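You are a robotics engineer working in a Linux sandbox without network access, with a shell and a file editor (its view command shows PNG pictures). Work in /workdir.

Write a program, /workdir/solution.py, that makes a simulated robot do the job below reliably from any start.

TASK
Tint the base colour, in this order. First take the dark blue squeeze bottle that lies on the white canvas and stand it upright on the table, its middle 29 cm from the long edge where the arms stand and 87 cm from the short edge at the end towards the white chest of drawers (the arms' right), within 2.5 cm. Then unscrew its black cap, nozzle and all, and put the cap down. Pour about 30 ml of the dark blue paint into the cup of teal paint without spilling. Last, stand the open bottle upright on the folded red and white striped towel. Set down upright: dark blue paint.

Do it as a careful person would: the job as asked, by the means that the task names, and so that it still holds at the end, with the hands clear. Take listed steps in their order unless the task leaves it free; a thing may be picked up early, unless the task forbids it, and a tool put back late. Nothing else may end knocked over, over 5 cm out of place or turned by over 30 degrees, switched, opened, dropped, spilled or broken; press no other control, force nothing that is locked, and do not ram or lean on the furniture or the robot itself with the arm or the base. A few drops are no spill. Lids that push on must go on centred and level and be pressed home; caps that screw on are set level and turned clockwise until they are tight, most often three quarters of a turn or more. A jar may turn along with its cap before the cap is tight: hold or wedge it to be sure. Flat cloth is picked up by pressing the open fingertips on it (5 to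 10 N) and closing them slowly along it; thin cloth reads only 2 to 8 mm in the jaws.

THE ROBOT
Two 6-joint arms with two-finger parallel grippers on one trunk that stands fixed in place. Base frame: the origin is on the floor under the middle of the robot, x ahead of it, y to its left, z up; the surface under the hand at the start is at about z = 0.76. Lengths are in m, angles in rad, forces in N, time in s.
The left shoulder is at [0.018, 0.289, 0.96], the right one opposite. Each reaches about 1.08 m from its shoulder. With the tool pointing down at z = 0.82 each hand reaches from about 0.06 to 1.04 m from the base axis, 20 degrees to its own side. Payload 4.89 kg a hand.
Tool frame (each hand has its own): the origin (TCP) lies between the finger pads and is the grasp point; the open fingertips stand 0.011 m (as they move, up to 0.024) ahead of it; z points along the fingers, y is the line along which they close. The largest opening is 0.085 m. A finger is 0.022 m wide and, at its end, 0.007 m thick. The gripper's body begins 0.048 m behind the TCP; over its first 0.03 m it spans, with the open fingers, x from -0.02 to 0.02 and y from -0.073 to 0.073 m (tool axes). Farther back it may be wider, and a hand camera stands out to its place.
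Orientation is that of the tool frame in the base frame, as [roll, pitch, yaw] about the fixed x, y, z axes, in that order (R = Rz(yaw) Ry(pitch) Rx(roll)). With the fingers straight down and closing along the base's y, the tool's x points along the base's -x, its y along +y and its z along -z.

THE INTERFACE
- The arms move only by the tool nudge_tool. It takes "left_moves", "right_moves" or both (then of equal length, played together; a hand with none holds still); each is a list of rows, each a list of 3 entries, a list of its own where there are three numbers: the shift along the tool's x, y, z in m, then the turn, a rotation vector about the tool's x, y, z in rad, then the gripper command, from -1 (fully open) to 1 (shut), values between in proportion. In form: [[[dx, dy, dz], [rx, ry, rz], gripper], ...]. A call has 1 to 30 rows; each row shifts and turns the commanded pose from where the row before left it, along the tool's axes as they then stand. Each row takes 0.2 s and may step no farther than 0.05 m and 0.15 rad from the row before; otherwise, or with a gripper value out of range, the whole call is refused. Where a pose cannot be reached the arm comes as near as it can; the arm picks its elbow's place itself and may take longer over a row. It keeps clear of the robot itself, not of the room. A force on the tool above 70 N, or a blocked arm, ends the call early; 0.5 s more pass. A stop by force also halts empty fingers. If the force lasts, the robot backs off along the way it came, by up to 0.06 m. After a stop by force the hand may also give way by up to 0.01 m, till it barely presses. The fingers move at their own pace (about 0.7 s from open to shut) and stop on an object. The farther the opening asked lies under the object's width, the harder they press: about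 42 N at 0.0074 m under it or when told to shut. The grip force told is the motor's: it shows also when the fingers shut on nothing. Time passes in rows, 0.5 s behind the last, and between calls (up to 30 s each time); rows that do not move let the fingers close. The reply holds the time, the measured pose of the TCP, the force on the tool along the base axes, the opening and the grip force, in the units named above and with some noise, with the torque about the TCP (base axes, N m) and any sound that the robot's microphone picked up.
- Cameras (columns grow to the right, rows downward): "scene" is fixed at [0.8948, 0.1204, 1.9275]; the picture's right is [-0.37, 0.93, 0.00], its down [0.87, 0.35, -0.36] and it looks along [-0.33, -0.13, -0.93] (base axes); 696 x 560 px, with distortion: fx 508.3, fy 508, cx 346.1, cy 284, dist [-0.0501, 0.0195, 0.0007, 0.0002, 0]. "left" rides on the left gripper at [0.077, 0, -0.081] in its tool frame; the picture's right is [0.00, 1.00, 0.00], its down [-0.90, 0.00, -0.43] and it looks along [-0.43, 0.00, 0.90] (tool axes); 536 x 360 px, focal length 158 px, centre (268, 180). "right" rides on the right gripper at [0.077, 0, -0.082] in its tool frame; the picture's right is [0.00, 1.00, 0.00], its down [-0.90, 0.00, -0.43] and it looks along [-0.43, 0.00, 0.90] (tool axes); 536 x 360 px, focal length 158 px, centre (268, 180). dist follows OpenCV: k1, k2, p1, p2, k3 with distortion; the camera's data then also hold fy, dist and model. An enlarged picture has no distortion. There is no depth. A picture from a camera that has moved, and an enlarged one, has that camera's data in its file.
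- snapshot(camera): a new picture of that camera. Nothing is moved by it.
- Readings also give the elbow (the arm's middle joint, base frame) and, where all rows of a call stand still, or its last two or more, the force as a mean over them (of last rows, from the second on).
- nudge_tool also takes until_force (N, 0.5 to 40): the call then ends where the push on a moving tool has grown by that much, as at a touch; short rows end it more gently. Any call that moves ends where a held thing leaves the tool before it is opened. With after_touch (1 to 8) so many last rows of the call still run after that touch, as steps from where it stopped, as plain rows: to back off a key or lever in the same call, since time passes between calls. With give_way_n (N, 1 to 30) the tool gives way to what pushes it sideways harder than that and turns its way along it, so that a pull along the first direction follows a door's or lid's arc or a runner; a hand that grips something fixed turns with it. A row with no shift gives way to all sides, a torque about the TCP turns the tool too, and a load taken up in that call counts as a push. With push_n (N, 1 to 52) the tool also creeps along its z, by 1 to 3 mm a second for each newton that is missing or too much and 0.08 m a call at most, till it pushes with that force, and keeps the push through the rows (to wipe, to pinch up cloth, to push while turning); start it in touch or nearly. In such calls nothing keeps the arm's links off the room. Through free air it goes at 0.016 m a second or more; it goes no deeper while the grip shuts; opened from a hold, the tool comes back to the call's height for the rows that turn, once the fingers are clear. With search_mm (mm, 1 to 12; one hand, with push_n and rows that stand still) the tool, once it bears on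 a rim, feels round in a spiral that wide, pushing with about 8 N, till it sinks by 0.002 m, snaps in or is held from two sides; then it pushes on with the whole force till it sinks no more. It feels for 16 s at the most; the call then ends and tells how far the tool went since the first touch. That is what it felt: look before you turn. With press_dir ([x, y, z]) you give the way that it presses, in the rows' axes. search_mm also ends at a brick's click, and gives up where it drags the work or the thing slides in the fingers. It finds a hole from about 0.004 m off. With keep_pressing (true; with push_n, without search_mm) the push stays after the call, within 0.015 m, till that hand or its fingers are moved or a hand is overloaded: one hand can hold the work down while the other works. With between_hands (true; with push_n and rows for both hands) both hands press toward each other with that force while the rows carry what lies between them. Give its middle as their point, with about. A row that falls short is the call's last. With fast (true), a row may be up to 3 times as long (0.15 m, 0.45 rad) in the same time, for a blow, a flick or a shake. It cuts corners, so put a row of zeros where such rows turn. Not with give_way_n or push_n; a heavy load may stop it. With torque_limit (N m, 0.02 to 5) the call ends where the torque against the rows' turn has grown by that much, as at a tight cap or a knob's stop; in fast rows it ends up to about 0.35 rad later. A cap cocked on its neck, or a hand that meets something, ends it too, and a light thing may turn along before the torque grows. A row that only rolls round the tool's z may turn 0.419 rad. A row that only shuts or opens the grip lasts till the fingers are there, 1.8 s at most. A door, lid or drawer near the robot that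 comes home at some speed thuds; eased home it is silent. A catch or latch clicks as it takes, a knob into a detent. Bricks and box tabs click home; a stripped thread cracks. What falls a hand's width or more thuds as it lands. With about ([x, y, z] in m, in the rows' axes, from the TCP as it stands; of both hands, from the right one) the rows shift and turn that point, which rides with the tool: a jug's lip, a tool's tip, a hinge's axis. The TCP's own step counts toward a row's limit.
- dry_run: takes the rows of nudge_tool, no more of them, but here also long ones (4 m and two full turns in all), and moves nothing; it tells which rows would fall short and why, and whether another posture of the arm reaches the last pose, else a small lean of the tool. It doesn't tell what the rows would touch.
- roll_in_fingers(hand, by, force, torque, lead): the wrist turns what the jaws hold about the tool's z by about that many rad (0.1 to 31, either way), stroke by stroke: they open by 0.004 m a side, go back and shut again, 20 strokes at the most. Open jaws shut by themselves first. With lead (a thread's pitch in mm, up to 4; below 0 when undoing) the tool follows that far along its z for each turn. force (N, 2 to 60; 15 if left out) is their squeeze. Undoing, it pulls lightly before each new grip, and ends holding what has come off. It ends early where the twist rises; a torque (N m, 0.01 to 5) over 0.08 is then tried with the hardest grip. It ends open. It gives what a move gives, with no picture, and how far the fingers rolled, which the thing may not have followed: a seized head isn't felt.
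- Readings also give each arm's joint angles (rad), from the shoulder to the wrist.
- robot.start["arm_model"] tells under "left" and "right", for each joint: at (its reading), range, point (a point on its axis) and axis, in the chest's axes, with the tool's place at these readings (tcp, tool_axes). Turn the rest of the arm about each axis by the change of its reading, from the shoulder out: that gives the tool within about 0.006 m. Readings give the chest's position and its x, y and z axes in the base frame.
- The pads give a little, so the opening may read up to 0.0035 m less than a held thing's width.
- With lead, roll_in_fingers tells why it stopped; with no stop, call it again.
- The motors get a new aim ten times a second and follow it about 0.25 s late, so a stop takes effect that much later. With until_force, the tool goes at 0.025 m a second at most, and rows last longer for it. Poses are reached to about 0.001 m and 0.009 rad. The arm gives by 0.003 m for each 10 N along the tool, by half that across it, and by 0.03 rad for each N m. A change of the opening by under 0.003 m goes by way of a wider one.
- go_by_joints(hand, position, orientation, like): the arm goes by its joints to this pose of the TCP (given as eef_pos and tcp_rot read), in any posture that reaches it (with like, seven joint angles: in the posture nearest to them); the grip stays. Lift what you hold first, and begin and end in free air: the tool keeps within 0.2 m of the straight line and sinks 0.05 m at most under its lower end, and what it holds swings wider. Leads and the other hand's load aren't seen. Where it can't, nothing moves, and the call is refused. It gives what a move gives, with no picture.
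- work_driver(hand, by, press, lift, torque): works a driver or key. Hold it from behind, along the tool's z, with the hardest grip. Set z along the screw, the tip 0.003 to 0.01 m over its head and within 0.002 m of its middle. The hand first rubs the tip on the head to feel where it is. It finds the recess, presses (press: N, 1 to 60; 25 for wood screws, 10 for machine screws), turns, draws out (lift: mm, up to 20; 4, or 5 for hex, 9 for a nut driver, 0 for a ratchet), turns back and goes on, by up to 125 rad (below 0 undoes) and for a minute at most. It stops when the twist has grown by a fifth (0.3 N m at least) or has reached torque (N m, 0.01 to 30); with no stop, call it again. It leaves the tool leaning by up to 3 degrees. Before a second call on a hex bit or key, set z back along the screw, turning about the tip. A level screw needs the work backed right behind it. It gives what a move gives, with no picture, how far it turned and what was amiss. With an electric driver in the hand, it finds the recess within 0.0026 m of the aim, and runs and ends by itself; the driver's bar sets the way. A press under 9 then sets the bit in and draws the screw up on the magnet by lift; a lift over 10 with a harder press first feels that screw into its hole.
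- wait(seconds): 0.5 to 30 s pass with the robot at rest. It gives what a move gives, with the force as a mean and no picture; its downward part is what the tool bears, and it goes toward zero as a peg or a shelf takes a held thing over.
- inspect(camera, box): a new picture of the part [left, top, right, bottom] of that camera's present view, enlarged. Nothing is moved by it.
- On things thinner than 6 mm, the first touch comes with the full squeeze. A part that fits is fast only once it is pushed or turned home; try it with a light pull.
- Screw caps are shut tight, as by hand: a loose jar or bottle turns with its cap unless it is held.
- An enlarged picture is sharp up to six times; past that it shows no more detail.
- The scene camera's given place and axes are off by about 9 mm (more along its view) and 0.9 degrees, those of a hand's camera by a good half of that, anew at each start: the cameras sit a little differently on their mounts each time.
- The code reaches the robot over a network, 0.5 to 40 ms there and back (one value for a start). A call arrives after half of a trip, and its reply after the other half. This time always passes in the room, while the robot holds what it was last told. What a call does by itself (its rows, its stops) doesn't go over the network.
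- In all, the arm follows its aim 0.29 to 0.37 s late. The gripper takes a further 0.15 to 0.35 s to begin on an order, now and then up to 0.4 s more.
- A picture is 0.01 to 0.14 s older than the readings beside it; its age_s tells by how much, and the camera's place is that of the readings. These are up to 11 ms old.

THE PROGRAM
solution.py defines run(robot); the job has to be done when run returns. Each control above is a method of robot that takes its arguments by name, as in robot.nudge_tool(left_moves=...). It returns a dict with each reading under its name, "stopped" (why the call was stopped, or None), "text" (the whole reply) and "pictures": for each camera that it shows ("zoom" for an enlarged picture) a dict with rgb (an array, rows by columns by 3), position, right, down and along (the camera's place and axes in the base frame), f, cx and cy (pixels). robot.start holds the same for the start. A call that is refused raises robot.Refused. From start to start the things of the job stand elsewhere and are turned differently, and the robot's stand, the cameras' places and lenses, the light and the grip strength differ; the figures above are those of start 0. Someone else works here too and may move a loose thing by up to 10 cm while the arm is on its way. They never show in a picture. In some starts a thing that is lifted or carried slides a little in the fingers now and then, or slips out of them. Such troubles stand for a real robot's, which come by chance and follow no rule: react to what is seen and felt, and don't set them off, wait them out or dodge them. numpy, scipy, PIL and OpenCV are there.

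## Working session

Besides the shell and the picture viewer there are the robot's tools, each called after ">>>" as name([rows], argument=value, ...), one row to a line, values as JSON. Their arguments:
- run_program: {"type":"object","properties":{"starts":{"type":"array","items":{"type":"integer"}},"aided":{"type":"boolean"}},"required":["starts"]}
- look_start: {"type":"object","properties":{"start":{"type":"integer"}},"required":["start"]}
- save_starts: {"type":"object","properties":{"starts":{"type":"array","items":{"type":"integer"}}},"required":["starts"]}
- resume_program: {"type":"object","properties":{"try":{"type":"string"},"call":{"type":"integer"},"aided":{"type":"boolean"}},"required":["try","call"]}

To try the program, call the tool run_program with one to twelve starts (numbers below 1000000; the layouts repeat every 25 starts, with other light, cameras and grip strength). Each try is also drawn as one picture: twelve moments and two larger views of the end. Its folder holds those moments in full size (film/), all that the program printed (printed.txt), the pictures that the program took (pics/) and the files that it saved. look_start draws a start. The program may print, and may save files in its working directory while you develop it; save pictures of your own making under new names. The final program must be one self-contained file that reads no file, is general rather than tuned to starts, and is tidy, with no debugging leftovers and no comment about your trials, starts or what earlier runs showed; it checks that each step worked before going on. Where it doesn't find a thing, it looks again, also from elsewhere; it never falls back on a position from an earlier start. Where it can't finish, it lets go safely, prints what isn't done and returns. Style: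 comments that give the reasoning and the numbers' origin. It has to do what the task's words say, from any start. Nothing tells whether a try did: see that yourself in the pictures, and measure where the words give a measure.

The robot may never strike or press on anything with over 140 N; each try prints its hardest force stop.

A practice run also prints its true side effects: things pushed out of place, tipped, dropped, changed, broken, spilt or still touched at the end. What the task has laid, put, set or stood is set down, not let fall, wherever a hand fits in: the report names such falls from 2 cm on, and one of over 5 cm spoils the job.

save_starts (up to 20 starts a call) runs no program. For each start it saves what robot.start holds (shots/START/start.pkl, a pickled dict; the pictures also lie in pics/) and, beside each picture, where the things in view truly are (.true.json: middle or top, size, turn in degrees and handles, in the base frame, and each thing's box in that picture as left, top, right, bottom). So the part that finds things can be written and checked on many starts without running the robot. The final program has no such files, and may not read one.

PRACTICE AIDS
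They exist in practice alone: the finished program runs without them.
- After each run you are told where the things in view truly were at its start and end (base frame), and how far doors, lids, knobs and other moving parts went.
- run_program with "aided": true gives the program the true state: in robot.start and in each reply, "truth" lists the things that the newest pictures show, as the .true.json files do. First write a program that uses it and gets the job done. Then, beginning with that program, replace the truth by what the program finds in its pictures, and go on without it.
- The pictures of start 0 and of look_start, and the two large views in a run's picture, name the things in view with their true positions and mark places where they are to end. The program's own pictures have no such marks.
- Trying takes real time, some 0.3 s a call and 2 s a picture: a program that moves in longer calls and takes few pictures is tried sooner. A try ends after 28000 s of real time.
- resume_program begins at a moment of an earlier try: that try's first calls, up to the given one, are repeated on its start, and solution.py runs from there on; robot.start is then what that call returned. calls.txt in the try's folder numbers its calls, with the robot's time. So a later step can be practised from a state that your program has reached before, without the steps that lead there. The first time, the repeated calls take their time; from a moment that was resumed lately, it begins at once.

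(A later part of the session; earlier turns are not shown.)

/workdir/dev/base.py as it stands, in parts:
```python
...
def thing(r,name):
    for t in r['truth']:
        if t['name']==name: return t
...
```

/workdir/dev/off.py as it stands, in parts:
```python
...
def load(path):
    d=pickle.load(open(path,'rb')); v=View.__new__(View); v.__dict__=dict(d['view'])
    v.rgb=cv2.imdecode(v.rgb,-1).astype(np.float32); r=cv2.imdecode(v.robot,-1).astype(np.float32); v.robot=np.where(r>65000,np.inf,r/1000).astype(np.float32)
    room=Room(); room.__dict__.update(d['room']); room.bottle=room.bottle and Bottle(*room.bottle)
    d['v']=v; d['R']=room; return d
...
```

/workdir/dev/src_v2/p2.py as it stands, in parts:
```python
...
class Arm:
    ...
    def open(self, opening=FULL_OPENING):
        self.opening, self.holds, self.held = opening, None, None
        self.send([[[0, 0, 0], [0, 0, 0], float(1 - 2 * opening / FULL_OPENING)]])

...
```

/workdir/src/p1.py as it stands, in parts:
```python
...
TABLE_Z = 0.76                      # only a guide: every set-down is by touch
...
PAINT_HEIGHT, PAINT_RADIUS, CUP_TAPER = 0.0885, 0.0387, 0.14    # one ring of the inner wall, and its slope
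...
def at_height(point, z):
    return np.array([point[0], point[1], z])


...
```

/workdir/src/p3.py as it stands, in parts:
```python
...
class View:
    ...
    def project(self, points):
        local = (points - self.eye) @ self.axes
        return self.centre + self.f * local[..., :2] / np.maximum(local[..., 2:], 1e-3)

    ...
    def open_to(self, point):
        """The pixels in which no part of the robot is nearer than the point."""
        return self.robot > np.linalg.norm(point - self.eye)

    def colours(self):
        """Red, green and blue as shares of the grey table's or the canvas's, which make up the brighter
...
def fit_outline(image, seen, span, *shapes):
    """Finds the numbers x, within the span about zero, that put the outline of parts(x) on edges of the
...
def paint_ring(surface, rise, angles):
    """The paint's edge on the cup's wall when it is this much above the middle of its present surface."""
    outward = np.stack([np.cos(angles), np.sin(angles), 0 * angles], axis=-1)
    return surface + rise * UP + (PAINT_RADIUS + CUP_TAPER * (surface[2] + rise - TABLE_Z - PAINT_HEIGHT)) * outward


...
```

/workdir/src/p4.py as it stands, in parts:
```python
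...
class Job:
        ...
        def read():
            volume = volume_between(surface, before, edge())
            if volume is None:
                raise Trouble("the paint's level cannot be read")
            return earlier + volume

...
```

```bash
cd /workdir; sed -n 1,310p src/p4.py
```

```text
# ======================================================================================== the job

class Job:
    STAND_OFF = 0.05        # the last look before a grasp is from so far back
    CAP_WIDTH = 0.024
    CAP_GRIP = 0.137        # TCP above the bottle's foot: the pads' ends are on the cap, short of the shoulder
    CAP_HANG = 0.026        # the cap's lower rim is then so far under the TCP
    FINDERS = {"cup": find_cup, "towel": find_towel}

    def __init__(self, robot):
        self.link, self.room = Link(robot), Room()
        self.arms = self.left, self.right = Arm(self.link, self.room, "left"), Arm(self.link, self.room, "right")
        self.left.other, self.right.other = self.right, self.left
        self.sizes = {name: np.array(picture["rgb"].shape[1::-1]) for name, picture in robot.start["pictures"].items()}
        self.capped = True
        self.located = False    # whether room.bottle can be trusted, or only serves to keep clear of
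        self.crowded = 0        # the side on which the lying bottle has a neighbour
        self.poured = 0.0

    @property
    def carrier(self):
        return next((arm for arm in self.arms if arm.held), None)

    # ---- looking

    def look(self, arm=None, points=None):
        """A picture by an arm's camera, enlarged round the points if there are any, or by the scene camera.
        It is always taken by inspect, whose pictures have no distortion."""
        name = arm.name if arm else "scene"
        size = self.sizes[name]
        middle, half = size / 2, size / 2
        if points is not None:
            pixels = arm.pixels(points)
            low, high = pixels.min(axis=0) - 8, pixels.max(axis=0) + 8
            half = half * np.clip(((high - low) / size).max(), 1 / 6, 1)
            middle = np.clip((low + high) / 2, half, size - half)
        box = np.r_[middle - half, middle + half].round().astype(int).tolist()
        view = View(self.link.call("inspect", camera=name, box=box)["pictures"]["zoom"])
        if arm:
            view = view.remounted(arm.mount)
        for each in self.arms:
            if each is not arm:
                view.hide(each.body())
        if arm:
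            for part in gripper_parts(arm.gap):
                view.robot[view.cover(part @ arm.pose.R.T + arm.pose.p)] = 0
        return view

    def look_past_bottle(self, arm=None, points=None):
        """A picture in which the bottle counts as hiding what is behind it."""
        view = self.look(arm, points)
        bottle = self.carrier.bottle if self.carrier else self.room.bottle
        if bottle:
            view.robot[view.cover(rings(*bottle, BODY + (0, 0.004)))] = 0
        return view

    def overlook(self, arm, place, distance=0.36, headings=None, elevations=(75, 55, 42)):
        """Brings an empty hand's camera to where it sees a place, if the arm can; tells whether it could."""
        if arm.opening < FULL_OPENING:
            arm.open()
        plan = best_of(arm.route(arm.viewing(place, distance, heading, deg(elevation)))
                       for elevation in elevations for heading in headings or fanned(0.0, deg(35), 2))
        if plan:
            arm.move(*plan.poses)
        return plan is not None

    def park(self, arm):
        """Takes an empty hand to its own side, high up, from where its camera sees the free strip."""
        place, heading = self.room.mark + (-0.12, 0.12 * arm.side, 0), -arm.side * deg(75)
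        if np.linalg.norm(arm.pose.p - arm.viewing(place, 0.55, heading, deg(52)).p) > 0.03:
            self.overlook(arm, place, 0.55, fanned(heading, deg(25), 2), (52, 65))

    def calibrate(self, arm):
        """Finds how the camera sits, with the fingers seen against the bright table."""
        arm.open()
        for x in (0.47, 0.53, 0.41):
            R = pointing(0.0, np.pi / 2 + arm.CAMERA_TILT)          # the camera looks straight down
            arm.go(Pose(np.array([x, 0.28 * arm.side, TABLE_Z + 0.42]) - R @ arm.CAMERA, R))
            picture = self.link.call("inspect", camera=arm.name, box=[158, 156, 378, 304])["pictures"]["zoom"]
            mount = find_mount(View(picture), arm.pose)
            if mount is not None:
                arm.mount = mount
                return
        raise GiveUp(f"the {arm.name} camera does not show its fingers")

    def survey(self):
        """Finds the table's edges, and from them the mark; then the cup, the towel and the canvas."""
        room, arm = self.room, self.right

        def found(what, places, find):
            for place in places:
                if self.overlook(arm, np.array([*place, TABLE_Z]), 0.43, elevations=(88, 70, 55, 45)):
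                    result = find(self.look(arm), *place)
                    if result is not None:
                        return result
            raise GiveUp(f"{what} is not to be seen")

        self.calibrate(self.left)
        self.calibrate(self.right)
        room.long_edge = found("the table's long edge", [(0.42, -0.3), (0.5, -0.1), (0.35, -0.5)],
                               lambda view, x, y: find_table_edge(view, x + np.arange(-0.22, 0.2, 0.002),
                                                                  y + np.arange(-0.2, 0.2, 0.01), 0))
        room.short_edge = found("the table's short edge", [(room.long_edge + 0.14, y) for y in (-0.68, -0.55, -0.78)],
                                lambda view, x, y: find_table_edge(view, x + np.arange(-0.12, 0.06, 0.01),
                                                                   y + np.arange(-0.4, 0.1, 0.002), 1))
        room.mark = np.array([room.long_edge + MARK_FROM_LONG_EDGE, room.short_edge + MARK_FROM_SHORT_EDGE, TABLE_Z])
        self.locate("cup", self.right)
        self.locate("towel", self.left)
        self.park(self.left)
        room.canvas_edge = found("the canvas", [room.mark[:2] + (0.2, y) for y in (-0.05, -0.2, 0.1)],
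                                 lambda view, x, y: find_canvas_edge(view, x + np.arange(-0.2, 0.1, 0.002),
                                                                     y + np.arange(-0.3, 0.3, 0.01)))

    def glance(self, name, arm=None):
        """Looks for the cup or the towel without moving, and tells whether it is in view."""
        known = getattr(self.room, name)
        around = None if known is None or arm is None else rings(known, UP, [(0.0, 0.21), (0.1, 0.16)])
        view = self.look_past_bottle(arm, around)
        place = self.FINDERS[name](view, self.room)
        # A view is good to about 4 % of its distance, so only a larger difference means that it was moved.
        if place is not None and (known is None or apart(known, place) > 0.04 * np.linalg.norm(place - view.eye)):
            setattr(self.room, name, place)
        return place is not None

    def locate(self, name, arm):
        """Looks for the cup or the towel from above: where a glance shows it, or else all along the table."""
        room = self.room
        sweep = [room.mark + (-0.1, y * arm.side, 0) for y in (0.3, 0.0, 0.55, -0.25)]
        if self.glance(name, arm) or self.glance(name):
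            sweep.insert(0, getattr(room, name))
        for place in sweep:
            if self.overlook(arm, place, 0.42, elevations=(85, 65, 50)):
                place = self.FINDERS[name](self.look_past_bottle(arm), room)
                if place is not None:
                    return setattr(room, name, place)
        raise GiveUp(f"the {name} is not to be seen")

    def refresh(self, watcher):
        """Someone may have moved the towel or the cup, which is teal only until the pour."""
        for name in ("towel",) if self.poured else ("towel", "cup"):
            if not self.glance(name, watcher):
                self.glance(name)

    def confirm(self, arm, *guesses):
        """Whether an enlarged picture bears out one of the guesses, which then becomes the bottle's place."""
        view = self.look(arm, np.vstack([rings(*guess, [(-0.015, 0.045), (0.145, 0.03)]) for guess in guesses]))
        fits = list(filter(None, (fit_resting(view, guess, self.capped) for guess in guesses)))
        self.located = bool(fits)
        if fits:
            bottle = self.room.bottle = max(fits, key=lambda fit: fit[0])[1]
            on_canvas = bottle.foot[2] > TABLE_Z + CANVAS_HEIGHT - 0.01
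            self.crowded = crowded_side(view, bottle) if on_canvas and not bottle.stands else 0
        return self.located

    def find_bottle(self, arm):
        """Looks from above: where it was (or else under the hand), where the scene camera has it, and then
        all over the table and the canvas."""
        room = self.room

        def places():
            yield room.bottle.at(GRIP_AT) if room.bottle else at_height(arm.pose.p, TABLE_Z + CANVAS_HEIGHT)
            view = self.look()
            for blob in navy_blobs(view):
                for guess in guess_bottles(view, blob, room)[-1:]:
                    yield guess.at(GRIP_AT)
            for y, x in product((0.0, -0.3, 0.3), (0.2, -0.1)):
                yield room.mark + (x, y, 0.05)

        def spot():
            view = self.look(arm)
            candidates = (guess_bottles(view, blob, room) for blob in navy_blobs(view))
            return any(guesses and self.confirm(arm, *guesses) for guesses in candidates)

        if not any(self.overlook(arm, place) and spot() for place in places()):
            raise GiveUp("the bottle is not to be seen")

    def has_slid(self, arm):
        """Looks at the bottle in the fingers, and takes over its new place in them if it has one."""
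        was = arm.held
        view = self.look(arm, rings(*arm.bottle, [(-0.035, 0.03), (0.07, 0.03)]))
        arm.held = fit_held(view, arm.pose, was)
        return arm.held is not was

    # ---- handling the bottle

    def grasps(self, arm):
        """(margin, way there, grasp, hold, opening) for the bottle as last seen, the most useful first."""
        bottle = self.room.bottle
        if bottle.stands:
            ways = [(holding(grip(), bottle.foot, heading), grip(), 0.064)
                    for heading in fanned(-arm.side * np.pi / 2, deg(15), 9)]
        else:
            # Beside a neighbour there is no room for a finger, so the hand rolls 30 degrees away from it:
            # one finger then ends in the groove between the two, the other just above the canvas.
            opening = 0.051 if self.crowded else 0.058
            ways = [(*over_lying(bottle, lean, self.crowded * deg(30), opening), opening)
                    for lean in ((0.0, deg(-15)) if self.crowded else (LEAN, 0.0, deg(-20), deg(-40)))]
        for pose, held, opening in ways:
            way = arm.route(backed(pose, self.STAND_OFF), skip=("row",))
            yield arm.trace([pose], way, skip=("row", "bottle", "fingers")).margin, way, pose, held, opening

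    def take(self, arm):
        """Grasps the bottle, after a last look from close by in case it was moved meanwhile."""
        before, crowded = self.room.bottle, self.crowded
        option = best_of(self.grasps(arm), ROOMY if before.stands else TIGHT)
        if option is None:
            raise OutOfReach(f"the {arm.name} hand cannot get at the bottle")
        _, way, pose, held, arm.opening = option
        arm.move(*way.poses)
        if not self.confirm(arm, *([before] if before.stands else [before, before.reversed()])):
            raise Trouble("the bottle is no longer where it was")
        bottle, self.crowded = self.room.bottle, crowded
        if bottle.axis @ before.axis < 0:
            raise Trouble("the bottle lies the other way round")
        turn = rotation(0 * UP if bottle.stands else wrap(heading_of(bottle.axis) - heading_of(before.axis)) * UP)
        pose = Pose(bottle.foot + turn @ (pose.p - before.foot), turn @ pose.R)
        arm.move(backed(pose, 0.03))
        arm.settle(backed(pose, 0.03))
        arm.move(pose, step=0.005, ease=False, until_force=4)
        if np.linalg.norm(arm.pose.p - pose.p) > 0.004:
            raise Trouble("a finger met something on its way round the bottle")
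        if not arm.shut(2 * RADIUS):
            raise Trouble("the fingers missed the bottle")
        arm.held, self.room.bottle, self.located = held, None, False

    def lift(self, arm):
        """Lifts the bottle till it is clear of everything; from beside a neighbour, slantwise away from it."""
        if self.crowded:
            arm.move(shifted(arm.pose, 0.03 * UP - self.crowded * 0.02 * np.cross(UP, arm.bottle.axis)), step=0.012)
            self.crowded = 0
        balls = np.vstack([arm.body()[-14:], arm.bottle.balls(SLIDE)])
        rise = next((z for z in np.arange(0, 0.15, 0.005) if self.room.clearance(balls + (0, 0, z, 0)) > ROOMY), 0.15)
        if rise:
            arm.move(shifted(arm.pose, rise * UP), step=0.015)

    def lower(self, arm, pose):
        """Lowers what the hand holds till it bears on its support, which should be at about this pose."""
        for _ in range(3):
            z = arm.pose.p[2]
            if not arm.move(shifted(pose, -0.015 * UP), step=0.002, ease=False, until_force=2.5):
                raise Trouble("nothing bore the load where it was to be put down")
            if arm.pose.p[2] - pose.p[2] < 0.005 or z - arm.pose.p[2] < 0.002:      # an early touch is tried again
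                return

    def set_down(self, arm, plans, still_right=lambda: True):
        """Carries the bottle to the best of plans(), which are (margin, way to above a pose, that pose),
        planning anew if it slides on the way; lowers it, lets go, draws back and looks where it is."""
        for _ in range(4):
            self.lift(arm)
            option = best_of(plans())
            if option is None:
                raise OutOfReach(f"the {arm.name} hand cannot set the bottle down")
            _, way, pose = option
            arm.move(*way.poses, step=0.03, turn=0.12)
            if not self.has_slid(arm) and still_right():
                break
        else:
            raise Trouble("the bottle or its place keeps shifting")
        self.lower(arm, pose)
        bottle = arm.bottle
        support = self.room.support(bottle.at(GRIP_AT)) or TABLE_Z
        if bottle.stands:
            self.room.bottle = Bottle(at_height(bottle.foot, support), UP)
        else:
            self.room.bottle = Bottle(at_height(bottle.foot, support + RADIUS), flat(heading_of(bottle.axis)))
        arm.open(0.066 if bottle.stands else 0.058)
        arm.move(backed(arm.pose, 0.07 if bottle.stands else self.STAND_OFF), step=0.02)
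        if not self.confirm(arm, self.room.bottle):
            raise Trouble("the bottle is not where it was put")

    def standing_plans(self, arm, feet):
        """If the bottle has swivelled in the fingers, the hand might touch the table before the bottle is
        plumb. It may then lean a little: it rights itself from up to 20 degrees."""
        for tilt in deg([0, 5, 10] if lean_of(arm.held) < LEAN - deg(3) else [0]):
            for foot in feet:
                for heading in fanned(-arm.side * np.pi / 2, deg(15), 9):
                    pose = holding(arm.held, foot + RADIUS * np.sin(tilt) * UP, heading, tilt)
                    way = arm.route(shifted(pose, HOVER * UP))
                    yield arm.trace([pose, backed(pose, 0.07)], way, skip=("fingers",)).margin, way, pose

    def lying_plans(self, arm, taker):
        """Free patches on which to lay the bottle so that the taker can grasp it with the right lean."""
        for place in self.room.patches(self.room.mark - (0.06, 0, 0), 0.05):
            for heading in fanned(-taker.side * deg(40), deg(25), 2):
                middle = place + RADIUS * UP
                bottle = Bottle(middle - GRIP_AT * flat(heading), flat(heading))
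                if self.room.clearance(bottle.balls() + (0, 0, 0.03, 0.015)) < TIGHT:
                    continue
                pose = holding(arm.held, middle, heading, np.pi / 2, GRIP_AT)
                way = arm.route(shifted(pose, 0.025 * UP))
                again = over_lying(bottle, LEAN, 0.0, 0.058)[0]
                rest = [pose] + [backed(again, self.STAND_OFF), again] * (taker is arm)
                yield arm.trace(rest, way, skip=("fingers",)).margin, way, pose

    def put_aside(self, taker):
        """Stands or lays the bottle on a free patch of the table, as it is held, for a hand to take it anew."""
        arm = self.carrier
        if not arm.other.holds:
            self.park(arm.other)
        if arm.bottle.stands:
            self.set_down(arm, lambda: self.standing_plans(arm, self.room.patches(self.room.mark, 0.03)))
        else:
            self.set_down(arm, lambda: self.lying_plans(arm, taker))

    def in_hand(self, arm, to_pour=False):
        """Gets the bottle into this hand, from wherever it is, held so that it can be stood up. To pour,
        it must also be held near its middle, with room for a slide."""
        for _ in range(6):
```

```bash
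cd /workdir; sed -n 311,601p src/p4.py
```

```text
            if arm.held:
                upright = arm.bottle.stands
                slid = -arm.held.foot @ arm.held.axis > GRIP_AT + 0.015
                if (upright and not to_pour) or (abs(lean_of(arm.held) - LEAN) < deg(10) and not slid):
                    return
            if self.carrier:
                self.put_aside(arm)
            self.park(arm.other)
            if not self.located:
                self.find_bottle(arm)
            self.refresh(arm.other)
            try:
                self.take(arm)
            except OutOfReach:
                self.park(arm)
                self.take(arm.other)
        raise Trouble("the bottle cannot be taken as it should be held")

    def stands_at(self, place, within):
        """Whether the bottle stands free, this near to a place."""
        if self.carrier:
            return False
        if not self.located:
            self.find_bottle(self.right)
        return self.room.bottle.stands and apart(self.room.bottle.foot, place) < within

    # ---- the steps

    def stand_on_mark(self):
        arm, room = self.right, self.room
        for within in (0.007, 0.007, 0.011):        # the rest of the 25 mm is for the error of the edges
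            if self.stands_at(room.mark, within):
                return
            self.in_hand(arm)
            self.set_down(arm, lambda: self.standing_plans(arm, [room.mark]))
        if not self.stands_at(room.mark, 0.015):
            raise Trouble("the bottle does not end on the mark")

    def grip_cap(self):
        """The left fingers come down round the top of the bottle in the right hand, and shut. Tells
        whether they hold the cap."""
        arm, top = self.left, self.right.bottle.at(self.CAP_GRIP)
        option = best_of((way.margin, way, pose) for heading in fanned(deg(-60), deg(30), 3)
                         for pose in [Pose(top, pointing(heading, np.pi / 2))]
                         for way in [arm.route(shifted(pose, 0.1 * UP))])
        if option is None:
            raise Trouble("the left hand cannot get above the cap")
        _, way, pose = option
        arm.opening = 0.038
        arm.move(*way.poses, shifted(pose, 0.045 * UP))
        arm.settle(shifted(pose, 0.045 * UP))
        arm.move(pose, step=0.005, ease=False, until_force=4)
        return abs(arm.pose.p[2] - top[2]) < 0.004 and arm.shut(self.CAP_WIDTH)

    def unscrew(self):
        arm, holder = self.left, self.right
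        if not self.capped:
            return
        self.in_hand(holder)
        if not holder.bottle.stands:
            self.stand_on_mark()
            self.in_hand(holder)
        if not (arm.holds or self.grip_cap()):
            raise Trouble("the fingers missed the cap")
        # The first 0.8 rad, with the full grip, break the cap loose; the thread's pitch is about 3 mm.
        arm.send([[[0, 0, -0.00005], [0, 0, -0.1], 1.0]] * 8)
        for _ in range(3):
            arm.holds = None
            self.link.call("roll_in_fingers", hand=arm.name, by=-8, force=30, lead=-3)
            if abs(arm.gap - self.CAP_WIDTH) < 0.004 and arm.shut(self.CAP_WIDTH):      # it ends shut once it is off
                if not arm.move(shifted(arm.pose, 0.012 * UP), step=0.003, ease=False, until_force=6):
                    self.capped = False
                    arm.move(shifted(arm.pose, 0.025 * UP))
                    return
        arm.holds = None
        raise Trouble("the cap does not come off")

    def put_cap_down(self):
        arm, room = self.left, self.room
        if not arm.holds:
            print("The cap has slipped out of the fingers.")
            return
        neck = self.right.bottle.at(MOUTH) if self.right.held else room.mark

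        def plans():
            for place in room.patches(room.mark + (0.03, 0.13, 0), 0.025):
                across = arm.trace([Pose(at_height(place, arm.pose.p[2]), arm.pose.R)], skip=("other",))
                for heading in fanned(heading_of(arm.pose.R[:, 1]) - np.pi / 2, deg(60), 3) * (apart(place, neck) > 0.11):
                    pose = Pose(place + self.CAP_HANG * UP, pointing(heading, np.pi / 2))
                    way = arm.route(shifted(pose, 0.025 * UP), across)
                    yield way.margin, way, pose

        option = best_of(plans())
        if option is None:
            raise Trouble("there is no free patch for the cap")
        _, way, pose = option
        arm.move(*way.poses, step=0.035)
        self.lower(arm, pose)
        arm.open(0.045)
        room.cap = at_height(arm.pose.p, TABLE_Z)
        arm.move(shifted(arm.pose, 0.12 * UP), step=0.03)

    def pouring_plans(self):
        """(margin, way to above the cup, heading, the other hand's way to where it reads the level)."""
        arm, watcher, room = self.right, self.left, self.room
        surface = room.cup + PAINT_HEIGHT * UP
        # The bottle rises before it goes across, in case the cup is moved into its way.
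        above = max(pouring(arm.held, room.cup, 0.0, 0.0).p[2], arm.pose.p[2])
        rise = arm.trace([Pose(at_height(arm.pose.p, above), arm.pose.R)])
        for heading in fanned(np.pi / 2, deg(20), 5):
            way = whole = arm.route(pouring(arm.held, room.cup, heading, 0.0), None if rise is NO_PLAN else rise)
            swept = []
            for tilt in deg([0, 25, 50, 75, 100]):
                whole = arm.trace([pouring(arm.held, room.cup, heading, tilt)], whole, skip=("fingers",))
                if whole is NO_PLAN:
                    break
                swept.append(arm.body(whole.q))
            else:
                # From 31 degrees up and from the front, the paint's far edge shows under the bottle's
                # neck. It needs the bright table behind it.
                for distance, sight in product((0.28, 0.35), fanned(heading + np.pi, deg(22), 3)):
                    if room.on_table(room.cup + 0.2 * flat(sight) - (0.03, 0, 0)):
                        view = watcher.viewing(surface, distance, sight, deg(31))
                        watch = watcher.route(view, other=np.vstack(swept))
                        yield min(whole.margin, watch.margin), way, heading, watch

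    def pour(self):
        arm, watcher, room = self.right, self.left, self.room
        for _ in range(4):
            if self.poured > DOSE - LEEWAY:
                return
            self.in_hand(arm, to_pour=True)
            self.park(watcher)
            self.refresh(watcher)
            self.lift(arm)
            option = best_of(self.pouring_plans())
            if option is None:
                raise Trouble("there is no clear way to pour")
            _, way, heading, watch = option
            planned = room.cup
            arm.move(*way.poses, step=0.03, turn=0.1)
            watcher.move(*watch.poses)
            if not self.poured:
                self.glance("cup", watcher)
            self.has_slid(arm)
            if apart(room.cup, planned) < 0.03 and -arm.held.foot @ arm.held.axis < GRIP_AT + 0.022:
                try:
                    self.dose(arm, watcher, heading)
                finally:
                    if arm.held:
                        self.tilt(arm, heading, 0)
        if self.poured <= DOSE - LEEWAY:
            raise Trouble("the dose is not complete")

    def tilt(self, arm, heading, to):
        """Turns the bottle about its lip to a tilt in degrees; briskly back, so that the stream breaks off."""
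        now = np.degrees(arm.bottle.tilt)
        tilts = np.linspace(now, to, int(abs(to - now) / 14) + 2)[1:]
        pace = dict(step=0.012, turn=0.09) if to > now else dict(step=0.02, turn=0.14)
        arm.move(*(pouring(arm.held, self.room.cup, heading, deg(tilt)) for tilt in tilts), ease=False, **pace)

    def dose(self, arm, watcher, heading):
        """Tilts the bottle till the level in the cup has risen by what is missing of the dose."""
        room, earlier = self.room, self.poured
        resting, tilt = 50.0, 73.0      # the paint reaches the lip at about 70 degrees

        self.tilt(arm, heading, resting)
        if self.has_slid(arm):
            self.tilt(arm, heading, resting)
        surface = fit_surface(self.look(watcher, rings(room.cup, UP, [(0.07, 0.055), (0.11, 0.055)])), room.cup)
        if surface is None:
            raise Trouble("the paint in the cup is not to be made out")
        room.cup = at_height(surface, TABLE_Z)

        def edge():
            return paint_edge(self.look(watcher, rings(surface, UP, [(0.0, 0.045), (0.02, 0.045)])), surface)

        def read():
            volume = volume_between(surface, before, edge())
            if volume is None:
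                raise Trouble("the paint's level cannot be read")
            return earlier + volume

        before = edge() - (0.0 if earlier else MENISCUS)
        if np.isfinite(before).sum() < 30:
            raise Trouble("the paint's level cannot be read")
        for _ in range(4):
            self.tilt(arm, heading, tilt)
            history = []
            while tilt < 100 and len(history) < 60:
                volume, now = read(), self.link.readings["t"]
                history.append((now, volume))
                then, was = history[-min(3, len(history))]
                rate = max(0.0, (volume - was) / max(now - then, 0.7))
                # About 2 ml are in the stream, and it runs on for half a second when the bottle goes back.
                self.poured = volume + 2.0 + 0.5 * rate
                missing = DOSE - self.poured
                if missing <= 0 or self.has_slid(arm):
                    break
                if rate < 1.0 + 0.15 * missing:     # a degree more lets out 4 to 5 ml more in the end
                    tilt += float(np.clip(missing / 16, 0.5, 1.5))
                self.tilt(arm, heading, tilt)
            self.tilt(arm, heading, resting)
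            self.link.call("wait", seconds=1.0)
            self.poured = max(read(), 0.1)
            if self.poured > DOSE - LEEWAY:
                return
            tilt -= 2 if missing <= 0 else 7        # after a slide the tilt is only known to that

    def stand_on_towel(self):
        """If the right hand does not reach the towel, it puts the bottle aside for the left one."""
        room, aims = self.room, []

        def plans(arm):
            aims.append(room.towel)
            nearer = 0.03 * flat(heading_of(arm.base - room.towel))
            return self.standing_plans(arm, [room.towel + TOWEL_HEIGHT * UP + k * nearer for k in (0, 1)])

        def still_there(watcher):
            self.refresh(watcher)
            return aims[-1] is room.towel

        for arm in (self.right, self.left, self.right):
            if self.stands_at(room.towel, 0.045):
                break
            self.in_hand(arm)
            if arm is self.right:       # the left hand makes room, and watches the towel from beyond it
                self.overlook(self.left, room.towel + (0, 0.03, 0), 0.45, fanned(deg(-70), deg(25), 2), (52, 40))
            self.refresh(arm.other)
            try:
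                self.set_down(arm, lambda: plans(arm), lambda: still_there(arm.other))
            except OutOfReach:
                continue
            self.refresh(arm.other)
        if not self.stands_at(room.towel, 0.045):
            raise Trouble("the bottle does not end on the towel")

    # ---- the whole

    def draw_back(self):
        """Empty hands go back along their fingers and up, clear of everything."""
        for arm in self.arms:
            if arm.holds is None and arm.pose.p[2] < TABLE_Z + 0.23:
                arm.open(max(arm.opening, min(arm.gap + 0.014, FULL_OPENING)))
                for back, inward in ((0.04, 0.0), (0.04, 0.08), (0.0, 0.12)):   # a stretched arm has to draw in
                    free = backed(arm.pose, back)
                    up = Pose(at_height(free.p, TABLE_Z + 0.24) + inward * flat(heading_of(arm.base - free.p)), free.R)
                    if arm.trace([free, up], skip=("fingers", "bottle", "row", "other")) is not NO_PLAN:
                        break
                arm.move(free, up, step=0.03)

    def attempt(self, step):
        """Does a step; after a trouble the hands draw back, and the bottle has to be found anew."""
        for count in range(6):
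            try:
                if count:
                    self.located = False
                    self.draw_back()
                return step()
            except (Trouble, ValueError, cv2.error) as trouble:     # the latter two: a picture that defeats a fit
                reason = str(trouble)
                print(f"Trouble: {reason}.")
        raise GiveUp(reason)

    def leave(self):
        """Puts down whatever is still held and takes the hands away, as far as that can be done."""
        for needed, step in ((self.left.holds and not self.left.held, self.put_cap_down),
                             (self.carrier, lambda: self.carrier and self.put_aside(self.carrier)),
                             (True, self.draw_back)):
            try:
                if needed:
                    self.attempt(step)
            except GiveUp as reason:
                print(f"The hands are not clear, because {reason}.")

    def do(self):
        steps = [(self.survey, "find the things"), (self.stand_on_mark, "stand the bottle on the mark"),
                 (self.unscrew, "unscrew the cap"), (self.put_cap_down, "put the cap down"),
                 (self.pour, "pour the paint"), (self.stand_on_towel, "stand the bottle on the towel")]
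        try:
            while steps:
                self.attempt(steps[0][0])
                steps.pop(0)
            print(f"Done; about {self.poured:.0f} ml were poured.")
        except GiveUp as reason:
            print(f"Stopped, because {reason}. Not done: {', '.join(name for _, name in steps)}.")
        self.leave()


def run(robot):
    Job(robot).do()
```

```bash
cd /workdir; cat dev/tap.py dev/wrap.py dev/x2.py dev/a8.py dev/sum.sh; grep -n "def fit_surface" -A32 dev/src_v2/p3.py
```

```text
# ---- dev taps
import sys, pickle, time
np.set_printoptions(precision=4, suppress=True, linewidth=170)
def tolog(): sys.stdout = open('log.txt', 'w', buffering=1)
def thing(truth, name):
    for t in truth or []:
        if t['name'] == name: return t
def true_bottle(truth):
    t = thing(truth, 'dark blue paint bottle')
    if t is None: return None
    if t['tilt'] < 45: a = UP
    else: a = flat(deg(t['yaw'] + 90))
    return Bottle(np.array(t['centre']) - 0.061 * a, a)


# ---- dev wrapper
import traceback, os
def mm(a): return np.round(np.asarray(a, float) * 1000, 1)
class DevLink(Link):
    n = 0; truth = None; where = ''
    def call(self, control, **k):
        r = Link.call(self, control, **k); self.n += 1
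        if r.get('truth') is not None and control == 'inspect': self.truth = r['truth']
        if r.get('stopped') and 'as much as was asked' not in r['stopped']: print('     stop#%d' % self.n, control, r['stopped'][:150])
        if r.get('truth') is not None:
            try: self.watch(r['truth'], control)
            except Exception as e: print('watch', repr(e))
        if 'heard' in r.get('text', '') or 'sound' in r.get('text', ''):
            print('     sound#%d' % self.n, [l for l in r['text'].split('\n') if 'sound' in l or 'heard' in l])
        return r
    seen = {}
    def watch(self, truth, control):
        for t in truth:
            if t['name'] == 'dark blue paint bottle cap' and 'centre' in t and not JOB.capped and JOB.left.holds and not JOB.left.held:
                c = JOB.left.pose.R.T @ (np.array(t['centre']) - JOB.left.pose.p); self.seen.setdefault('CAP', c)
                if np.linalg.norm(c - self.seen['CAP']) > 0.003: print('   !! #%d CAP in hand' % self.n, mm(self.seen['CAP']), mm(c)); self.seen['CAP'] = c
            if 'centre' not in t or 'nozzle' in t['name'] or 'stand cup' in t['name'] or ('cap' in t['name'] and (JOB.capped or JOB.room.cap is None or 'dark' not in t['name'])): continue
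            c = np.array(t['centre']); key = t['name']; extra = t.get('tilt', 0)
            if key == 'dark blue paint bottle':
                for a in (JOB.left, JOB.right):
                    if a.held and a.holds:
                        b = a.held.in_base(a.pose); c = a.pose.R.T @ (c - b.at(0.061)); key = 'HOLD ' + a.name; extra = round(t['tilt'] - np.degrees(b.tilt)); self.seen.setdefault(key, (0 * c, 0)); self.seen.pop(t['name'], None)
                    else: self.seen.pop('HOLD ' + a.name, None)
            if key in self.seen and (np.linalg.norm(c - self.seen[key][0]) > 0.004 or abs(extra - self.seen[key][1]) > 3):
                print('   !! #%d %s t %.1f' % (self.n, control, self.readings['t']), key, mm(self.seen[key][0]), '->', mm(c), 'tilt', extra, 'yaw', t.get('yaw'), 'gaps', JOB.left.gap, JOB.right.gap); self.seen[key] = (c, extra)
            self.seen.setdefault(key, (c, extra))
def traced(name):
    f = getattr(Job, name)
    def g(self, *a, **k):
        print('%6.1f #%d %s' % (self.link.readings['t'], self.link.n, name), *[x.name for x in a if isinstance(x, Arm)], *[x for x in a if isinstance(x, str)]); t = time.time(); c = time.process_time()
        r = f(self, *a, **k)
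        if name in ('survey','stand_on_mark','unscrew','put_cap_down','pour','stand_on_towel'): print('       done', name, 'real %.0f cpu %.1f' % (time.time() - t, time.process_time() - c))
        return r
    setattr(Job, name, g)
for n in ('survey','stand_on_mark','unscrew','put_cap_down','pour','stand_on_towel','take','put_aside','set_down','find_bottle','draw_back','locate','dose'): traced(n)
_look = Job.look
def look(self, arm=None, points=None):
    v = _look(self, arm, points); who = [f.name for f in traceback.extract_stack()[:-1] if f.name not in ('g', 'look_past_bottle', '<lambda>')][-2:]
    if KEEP:
        w = copy(v); w.rgb = cv2.imencode('.png', v.rgb.astype(np.uint8))[1]; w.robot = cv2.imencode('.png', np.clip(v.robot * 1000, 0, 65535).astype(np.uint16))[1]
        pickle.dump(dict(view=w.__dict__, who=who, arm=arm and arm.name, truth=self.link.truth, room=dict(self.room.__dict__, bottle=self.room.bottle and tuple(self.room.bottle)), capped=self.capped,
                         read={k: x for k, x in self.link.readings.items() if k not in ('pictures', 'arm_model')}, held={a.name: a.held and tuple(a.held) for a in (self.left, self.right)}), open('v%03d.pkl' % self.link.n, 'wb'))
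    return v
Job.look = look
_slid = Job.has_slid
def has_slid(self, arm):
    r = _slid(self, arm); t = thing(self.link.truth, 'dark blue paint bottle'); b = arm.bottle
    e = t and arm.pose.R.T @ (np.array(t['centre']) - b.at(0.061))
    if r or (t and (np.linalg.norm(e) > 0.004 or abs(t['tilt'] - np.degrees(b.tilt)) > 3)):
        print('       hold#%d slid' % self.link.n, r, mm(arm.held.at(GRIP_AT)), round(np.degrees(lean_of(arm.held)), 1), 'true-believed', t and mm(e), 'tilt', t and t['tilt'], round(np.degrees(b.tilt), 1), 'gap', arm.gap)
    return r
Job.has_slid = has_slid
_confirm = Job.confirm
def confirm(self, arm, *guesses):
    r = _confirm(self, arm, *guesses); t = thing(self.link.truth, 'dark blue paint bottle'); b = r and self.room.bottle
    print('       confirm#%d' % self.link.n, b and '%s %s crowded %d' % (b.at(.061).round(4), 'up' if b.stands else round(np.degrees(heading_of(b.axis)), 1), self.crowded), FITS, 'err', t and b and mm(b.at(.061) - t['centre']), (t['centre'], t['yaw'] + 90, t['tilt']) if t and (not b or np.linalg.norm(b.at(.061) - t['centre']) > .007) else '', '' if b else 'FAILED', 'OFF' if t and b and np.linalg.norm(b.at(.061) - t['centre']) > .007 else ''); FITS.clear()
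    return r
Job.confirm = confirm
FITS = []; _fit = fit_resting; _fo = fit_outline; LAST = [0]
def fit_outline(*a):
    r = _fo(*a); LAST[0] = r[1]; return r
def fit_resting(*a, **k):
    r = _fit(*a, **k); FITS.append((round(LAST[0], 2), r and round(float(r[0]), 2))); return r
_glance = Job.glance
def glance(self, name, arm=None):
    was = getattr(self.room, name); r = _glance(self, name, arm); now = getattr(self.room, name); t = thing(self.link.truth, {'cup': 'paint cup', 'towel': 'folded tea towel'}[name])
    if not r or was is not now or (t and apart(now, t['centre']) > 0.015): print('       glance#%d' % self.link.n, name, arm and arm.name, r, now, 'err', t and now is not None and mm(now - t['centre'])[:2])
    return r
Job.glance = glance
_vol = volume_between
def volume_between(s, b, n):
    v = _vol(s, b, n); a = JOB.right; print('       level#%d t %.1f tilt %.1f' % (JOB.link.n, JOB.link.readings['t'], np.degrees(a.held.in_base(a.pose).tilt)), v and round(v, 1), np.isfinite(n - b).sum()); return v
_fs = fit_surface
def fit_surface(v, cup):
    s = _fs(v, cup); t = thing(JOB.link.truth, 'paint cup'); print('       surface', s, t and s is not None and mm(s - t['centre'])[:2]); return s
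if DRY:
    def dose(self, arm, watcher, heading):
        self.tilt(arm, heading, 30); self.has_slid(arm)
        surface = fit_surface(self.look(watcher, rings(self.room.cup, UP, [(0.07, 0.055), (0.11, 0.055)])), self.room.cup)
        e = paint_edge(self.look(watcher, rings(surface, UP, [(0.0, 0.045), (0.02, 0.045)])), surface)
        print('       dry heading', np.degrees(heading), np.isfinite(e).sum(), np.nanmedian(e) * 1000, np.nanstd(e) * 1000); self.poured = 30.0
        self.room.cup = at_height(surface, TABLE_Z)
    Job.dose = dose
def run(robot):
    global JOB, AIDED, Link
    tolog(); AIDED = 'truth' in robot.start
    JOB = Job(robot); JOB.link.__class__ = DevLink
    try: JOB.do()
    except Exception: traceback.print_exc(file=sys.stdout); sys.__stdout__.write('EXCEPTION in log\n')
    r = JOB.room; m = thing(robot.start.get('truth'), 'table middle')
    print('mark', r.mark, m and r.mark is not None and mm(r.mark[:2] - np.array(m['top'][:2]) + (0.04, 0.05)), 't', JOB.link.readings['t'])

# fake "moved things": the belief is shifted while the arm is on its way
_take = Job.take; _plans = Job.pouring_plans; _sp = Job.standing_plans; DONE = set()
def rnd(job):
    g = np.random.default_rng(int(abs(job.link.robot.start['right_force'][0] * 1000 + job.room.cup[1] * 1e4)) + len(DONE)); return g.uniform(0.04, 0.1) * flat(g.uniform(0, 7))
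def take(self, arm):
    key = 'take%d' % self.room.bottle.stands
    if key not in DONE:
        DONE.add(key); d = rnd(self)
        if self.room.bottle.stands: d = -abs(d[1]) * np.array([0, 1., 0]) + d * (1, 0, 0) * 0.5
        else: d = -np.abs(d) * (0.3, 1, 0)
        print('FAKE', key, d); self.room.bottle = Bottle(self.room.bottle.foot + d, self.room.bottle.axis)
    return _take(self, arm)
def plans(self):
    if 'cup' not in DONE: DONE.add('cup'); d = rnd(self); print('FAKE cup', d); self.room.cup = self.room.cup + d
    return _plans(self)
_sd = Job.set_down
def sd(self, arm, *a):
    if self.poured and 'towel' not in DONE: DONE.add('towel'); d = rnd(self); print('FAKE towel', d); self.room.towel = self.room.towel + d
    return _sd(self, arm, *a)
Job.take = take; Job.pouring_plans = plans; Job.set_down = sd
exec(open('/workdir/dev/off.py').read())
idx=pickle.load(open('/workdir/dev/idx.pkl','rb')); E=[]; last={}
for p,who,*_ in idx:
    if '022_' in p and who[-1]=='dose':
        d=load(p); s=fit_surface(d['v'],d['R'].cup); E.append(np.r_[(s-thing(d['truth'],'paint cup')['centre'])[:2],s[2]-.76]*1000)
    if '022_' in p and who[-1]=='edge': last[p[:-9]]=p
print(np.array(E).round(1).T)
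for p in last.values():
    d=load(p); s=fit_surface(d['v'],d['R'].cup); print(None if s is None else ((s-d['R'].cup)*1000).round(1),end=' ')
#!/bin/bash
for d in /workdir/runs/$1_*; do echo "== $(basename $d) $(grep -E '^(Done|Stopped|mark)' $d/log.txt | sed 's/^mark \[[^]]*\]/mark/' | tr '\n' ' ')"
grep level $d/log.txt | awk '{printf "%s:%s ", $5, $6; if ($7<40) printf "(n%s) ", $7} END {print ""}'
grep -E '!!|Trouble|hold#|sound|Traceback|FAILED|OFF|FAKE|slipped' $d/log.txt | sed 's/ gaps.*//; s/nudge_tool //; s/  */ /g' | cut -c1-150; done
379:def fit_surface(view, cup):
380-    """The middle of the teal paint's surface in a close view from the side, or None."""
381-    red, green, _ = view.colours()
382-    guess, angles = at_height(cup, TABLE_Z + PAINT_HEIGHT), np.linspace(0, 2 * np.pi, 60, endpoint=False)
383-
384-    def paint(x):
385-        return [view.project(np.vstack([paint_ring(guess + x, rise, angles) for rise in (0, -0.03)]))]
386-
387-    not_teal = 100 - 500 * np.clip(green - red - 0.08, 0, 0.2)
388-    x, score = fit_outline(np.dstack([not_teal] * 3), view.open_to(guess), (0.025, 0.025, 0.008), paint)
389-    return guess + x if score > 0.15 else None
390-
391-
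392-def paint_edge(view, surface):
393-    """How far above the surface the paint's far edge is, at 81 places along the wall; NaN where it is not
394-    clear. Both paints have next to no red, while the table shows through the wall above them."""
395-    angles = heading_of(surface - view.eye) + np.linspace(-1.0, 1.0, 81)
396-    rises = np.arange(-0.004, 0.017, 0.0001)
397-    pixels = view.project(np.array([paint_ring(surface, rise, angles) for rise in rises]))
398-    edge = np.full(len(angles), np.nan)
399-    for k, red in enumerate(sample(cv2.GaussianBlur(view.rgb[..., 0], (0, 0), 0.6), pixels).T):
400-        paint, wall = np.median(red[:20]), np.median(red[-40:])
401-        half = (paint + wall) / 2
402-        clear = np.flatnonzero(np.convolve(red > half, np.ones(30), "valid") == 30)     # 3 mm of bare wall
403-        if wall > 1.5 * paint + 20 and len(clear) and clear[0] > 0:
404-            edge[k] = np.interp(half, red[clear[0] - 1:clear[0] + 1], rises[clear[0] - 1:clear[0] + 1])
405-    return edge
406-
407-
408-def volume_between(surface, before, now):
409-    """The ml by which the paint has grown between two readings of its edge, or None."""
410-    rises = (now - before)[np.isfinite(now - before)]
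411-    if len(rises) < 20:
```

```bash
cd /workdir; cat dev/off.py; grep -h "surface" runs/022_*/log.txt; cat > dev/a9.py <<'EOF'
exec(open('/workdir/dev/off.py').read())
idx=pickle.load(open('/workdir/dev/idx.pkl','rb'))
def fs(view, cup, mode):
    red, green, blue = view.colours()
    guess, angles = at_height(cup, TABLE_Z + PAINT_HEIGHT), np.linspace(0, 2 * np.pi, 60, endpoint=False)
    def paint(x):
        return [view.project(np.vstack([paint_ring(guess + x, rise, angles) for rise in (0, -0.03)]))]
    m = green if mode==0 else np.maximum(green, blue)
    grey = 100 - 500 * np.clip(m - red - 0.08, 0, 0.2)
    x, score = fit_outline(np.dstack([grey] * 3), view.open_to(guess), (0.025, 0.025, 0.008), paint)
    return guess + x, score
ims=[]
last={}
for p,who,*_ in idx:
    if '022_' in p and who[-1]=='dose':
        d=load(p); out=[]
        for mode in (0,1):
            s,sc=fs(d['v'],d['R'].cup,mode); out.append((np.r_[(s-thing(d['truth'],'paint cup')['centre'])[:2],s[2]-.76]*1000).round(1)); out.append(round(sc,2))
        print(p[-22:],*out)
        ims.append(cv2.resize(d['v'].rgb.astype(np.uint8),(400,268)))
    if '022_' in p and who[-1]=='edge': last[p[:-9]]=p
for p in list(last.values())[:4]:
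    ims.append(cv2.resize(load(p)['v'].rgb.astype(np.uint8),(400,268)))
while len(ims)%4: ims.append(ims[0]*0)
cv2.imwrite('/workdir/dev/v.png',np.vstack([np.hstack(ims[i:i+4]) for i in range(0,len(ims),4)])[...,::-1])
EOF
python3 dev/a9.py
```

```text
import glob,sys,pickle,time
for p in('p1','p2','p3'): exec(open(f'/workdir/src/{p}.py').read())
exec(open('/workdir/dev/tap.py').read())
def pose_of(read,h): return Pose(np.array(read[h+'_eef_pos']),Rotation.from_euler('xyz',read[h+'_tcp_rot']).as_matrix())
def mkview(e,h,mount):
    v=View(e['pic']).remounted(mount); P=pose_of(e['read'],h)
    for part in gripper_parts(e['read'][h+'_finger_gap']): v.robot[v.cover(part@P.R.T+P.p)]=0
    return v
def draw(v,parts,col=(0,255,0),im=None,k=1):
    im=np.ascontiguousarray(v.rgb.clip(0,255).astype(np.uint8)) if im is None else im
    for p in parts: cv2.polylines(im,[cv2.convexHull((v.project(p)*16).round().astype(np.int32))],True,col,1,cv2.LINE_AA,4)
    return im
def save(ims,cols,name='/workdir/dev/v.png'):
    h=max(i.shape[0] for i in ims); w=max(i.shape[1] for i in ims)
    ims=[np.pad(i,((0,h-i.shape[0]),(0,w-i.shape[1]),(0,0))) for i in ims]; ims+=[0*ims[0]]*(-len(ims)%cols)
    cv2.imwrite(name,np.vstack([np.hstack(ims[i:i+cols]) for i in range(0,len(ims),cols)])[...,::-1])
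def load(path):
    d=pickle.load(open(path,'rb')); v=View.__new__(View); v.__dict__=dict(d['view'])
    v.rgb=cv2.imdecode(v.rgb,-1).astype(np.float32); r=cv2.imdecode(v.robot,-1).astype(np.float32); v.robot=np.where(r>65000,np.inf,r/1000).astype(np.float32)
    room=Room(); room.__dict__.update(d['room']); room.bottle=room.bottle and Bottle(*room.bottle)
    d['v']=v; d['R']=room; return d
def shaded(v):
    im=v.rgb.copy(); im[np.isfinite(v.robot)]=im[np.isfinite(v.robot)]*0.6+(60,0,60); return np.ascontiguousarray(im.clip(0,255).astype(np.uint8))
       surface [ 0.5519 -0.3608  0.839 ] [ -1.1 -14.8]
       surface [ 0.4824 -0.1893  0.8472] [-1.6  3.7]
       surface [ 0.6352 -0.1633  0.8477] [ 2.2 -0.3]
       surface [ 0.4983 -0.3728  0.8414] [  0.3 -15.8]
       surface [ 0.3904 -0.2889  0.848 ] [-0.6  4.1]
       surface [ 0.6083 -0.2512  0.8493] [-1.7  6.8]
       surface [ 0.4394 -0.3189  0.8398] [  0.4 -18.9]
       surface [ 0.4399 -0.2375  0.8506] [-2.1  2.5]
       surface [ 0.5957 -0.3254  0.8498] [0.7 0.6]
       surface [ 0.6592 -0.4628  0.8496] [0.2 5.2]
       surface [ 0.5541 -0.412   0.8502] [-0.9  6. ]
       surface [ 0.4568 -0.3892  0.8495] [1.8 3.8]
ns/022_start0/v087.pkl [ -1.1 -14.8  79. ] 0.3 [-0.9  5.8 89.6] 0.37
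s/022_start14/v090.pkl [-1.6  3.7 87.2] 0.37 [-1.9  5.  87.9] 0.37
s/022_start15/v103.pkl [ 2.2 -0.3 87.7] 0.37 [ 2.3 -0.1 87.8] 0.38
s/022_start16/v124.pkl [  0.3 -15.8  81.4] 0.31 [-0.6  2.8 90.7] 0.39
s/022_start17/v090.pkl [-0.6  4.1 88. ] 0.36 [-1.1  6.2 89.1] 0.38
s/022_start18/v098.pkl [-1.7  6.8 89.3] 0.34 [-1.7  6.8 89.3] 0.35
s/022_start19/v087.pkl [  0.4 -18.9  79.8] 0.32 [  0.3 -18.6  80. ] 0.32
s/022_start20/v086.pkl [-2.1  2.5 90.6] 0.38 [-2.1  2.6 90.7] 0.4
s/022_start21/v103.pkl [ 0.7  0.6 89.8] 0.35 [ 0.8  0.7 89.8] 0.37
s/022_start22/v089.pkl [ 0.2  5.2 89.6] 0.35 [ 0.2  5.1 89.6] 0.36
s/022_start23/v101.pkl [-0.9  6.  90.2] 0.38 [-0.9  6.1 90.2] 0.39
s/022_start24/v085.pkl [ 1.8  3.8 89.5] 0.38 [ 1.8  3.9 89.6] 0.39
```

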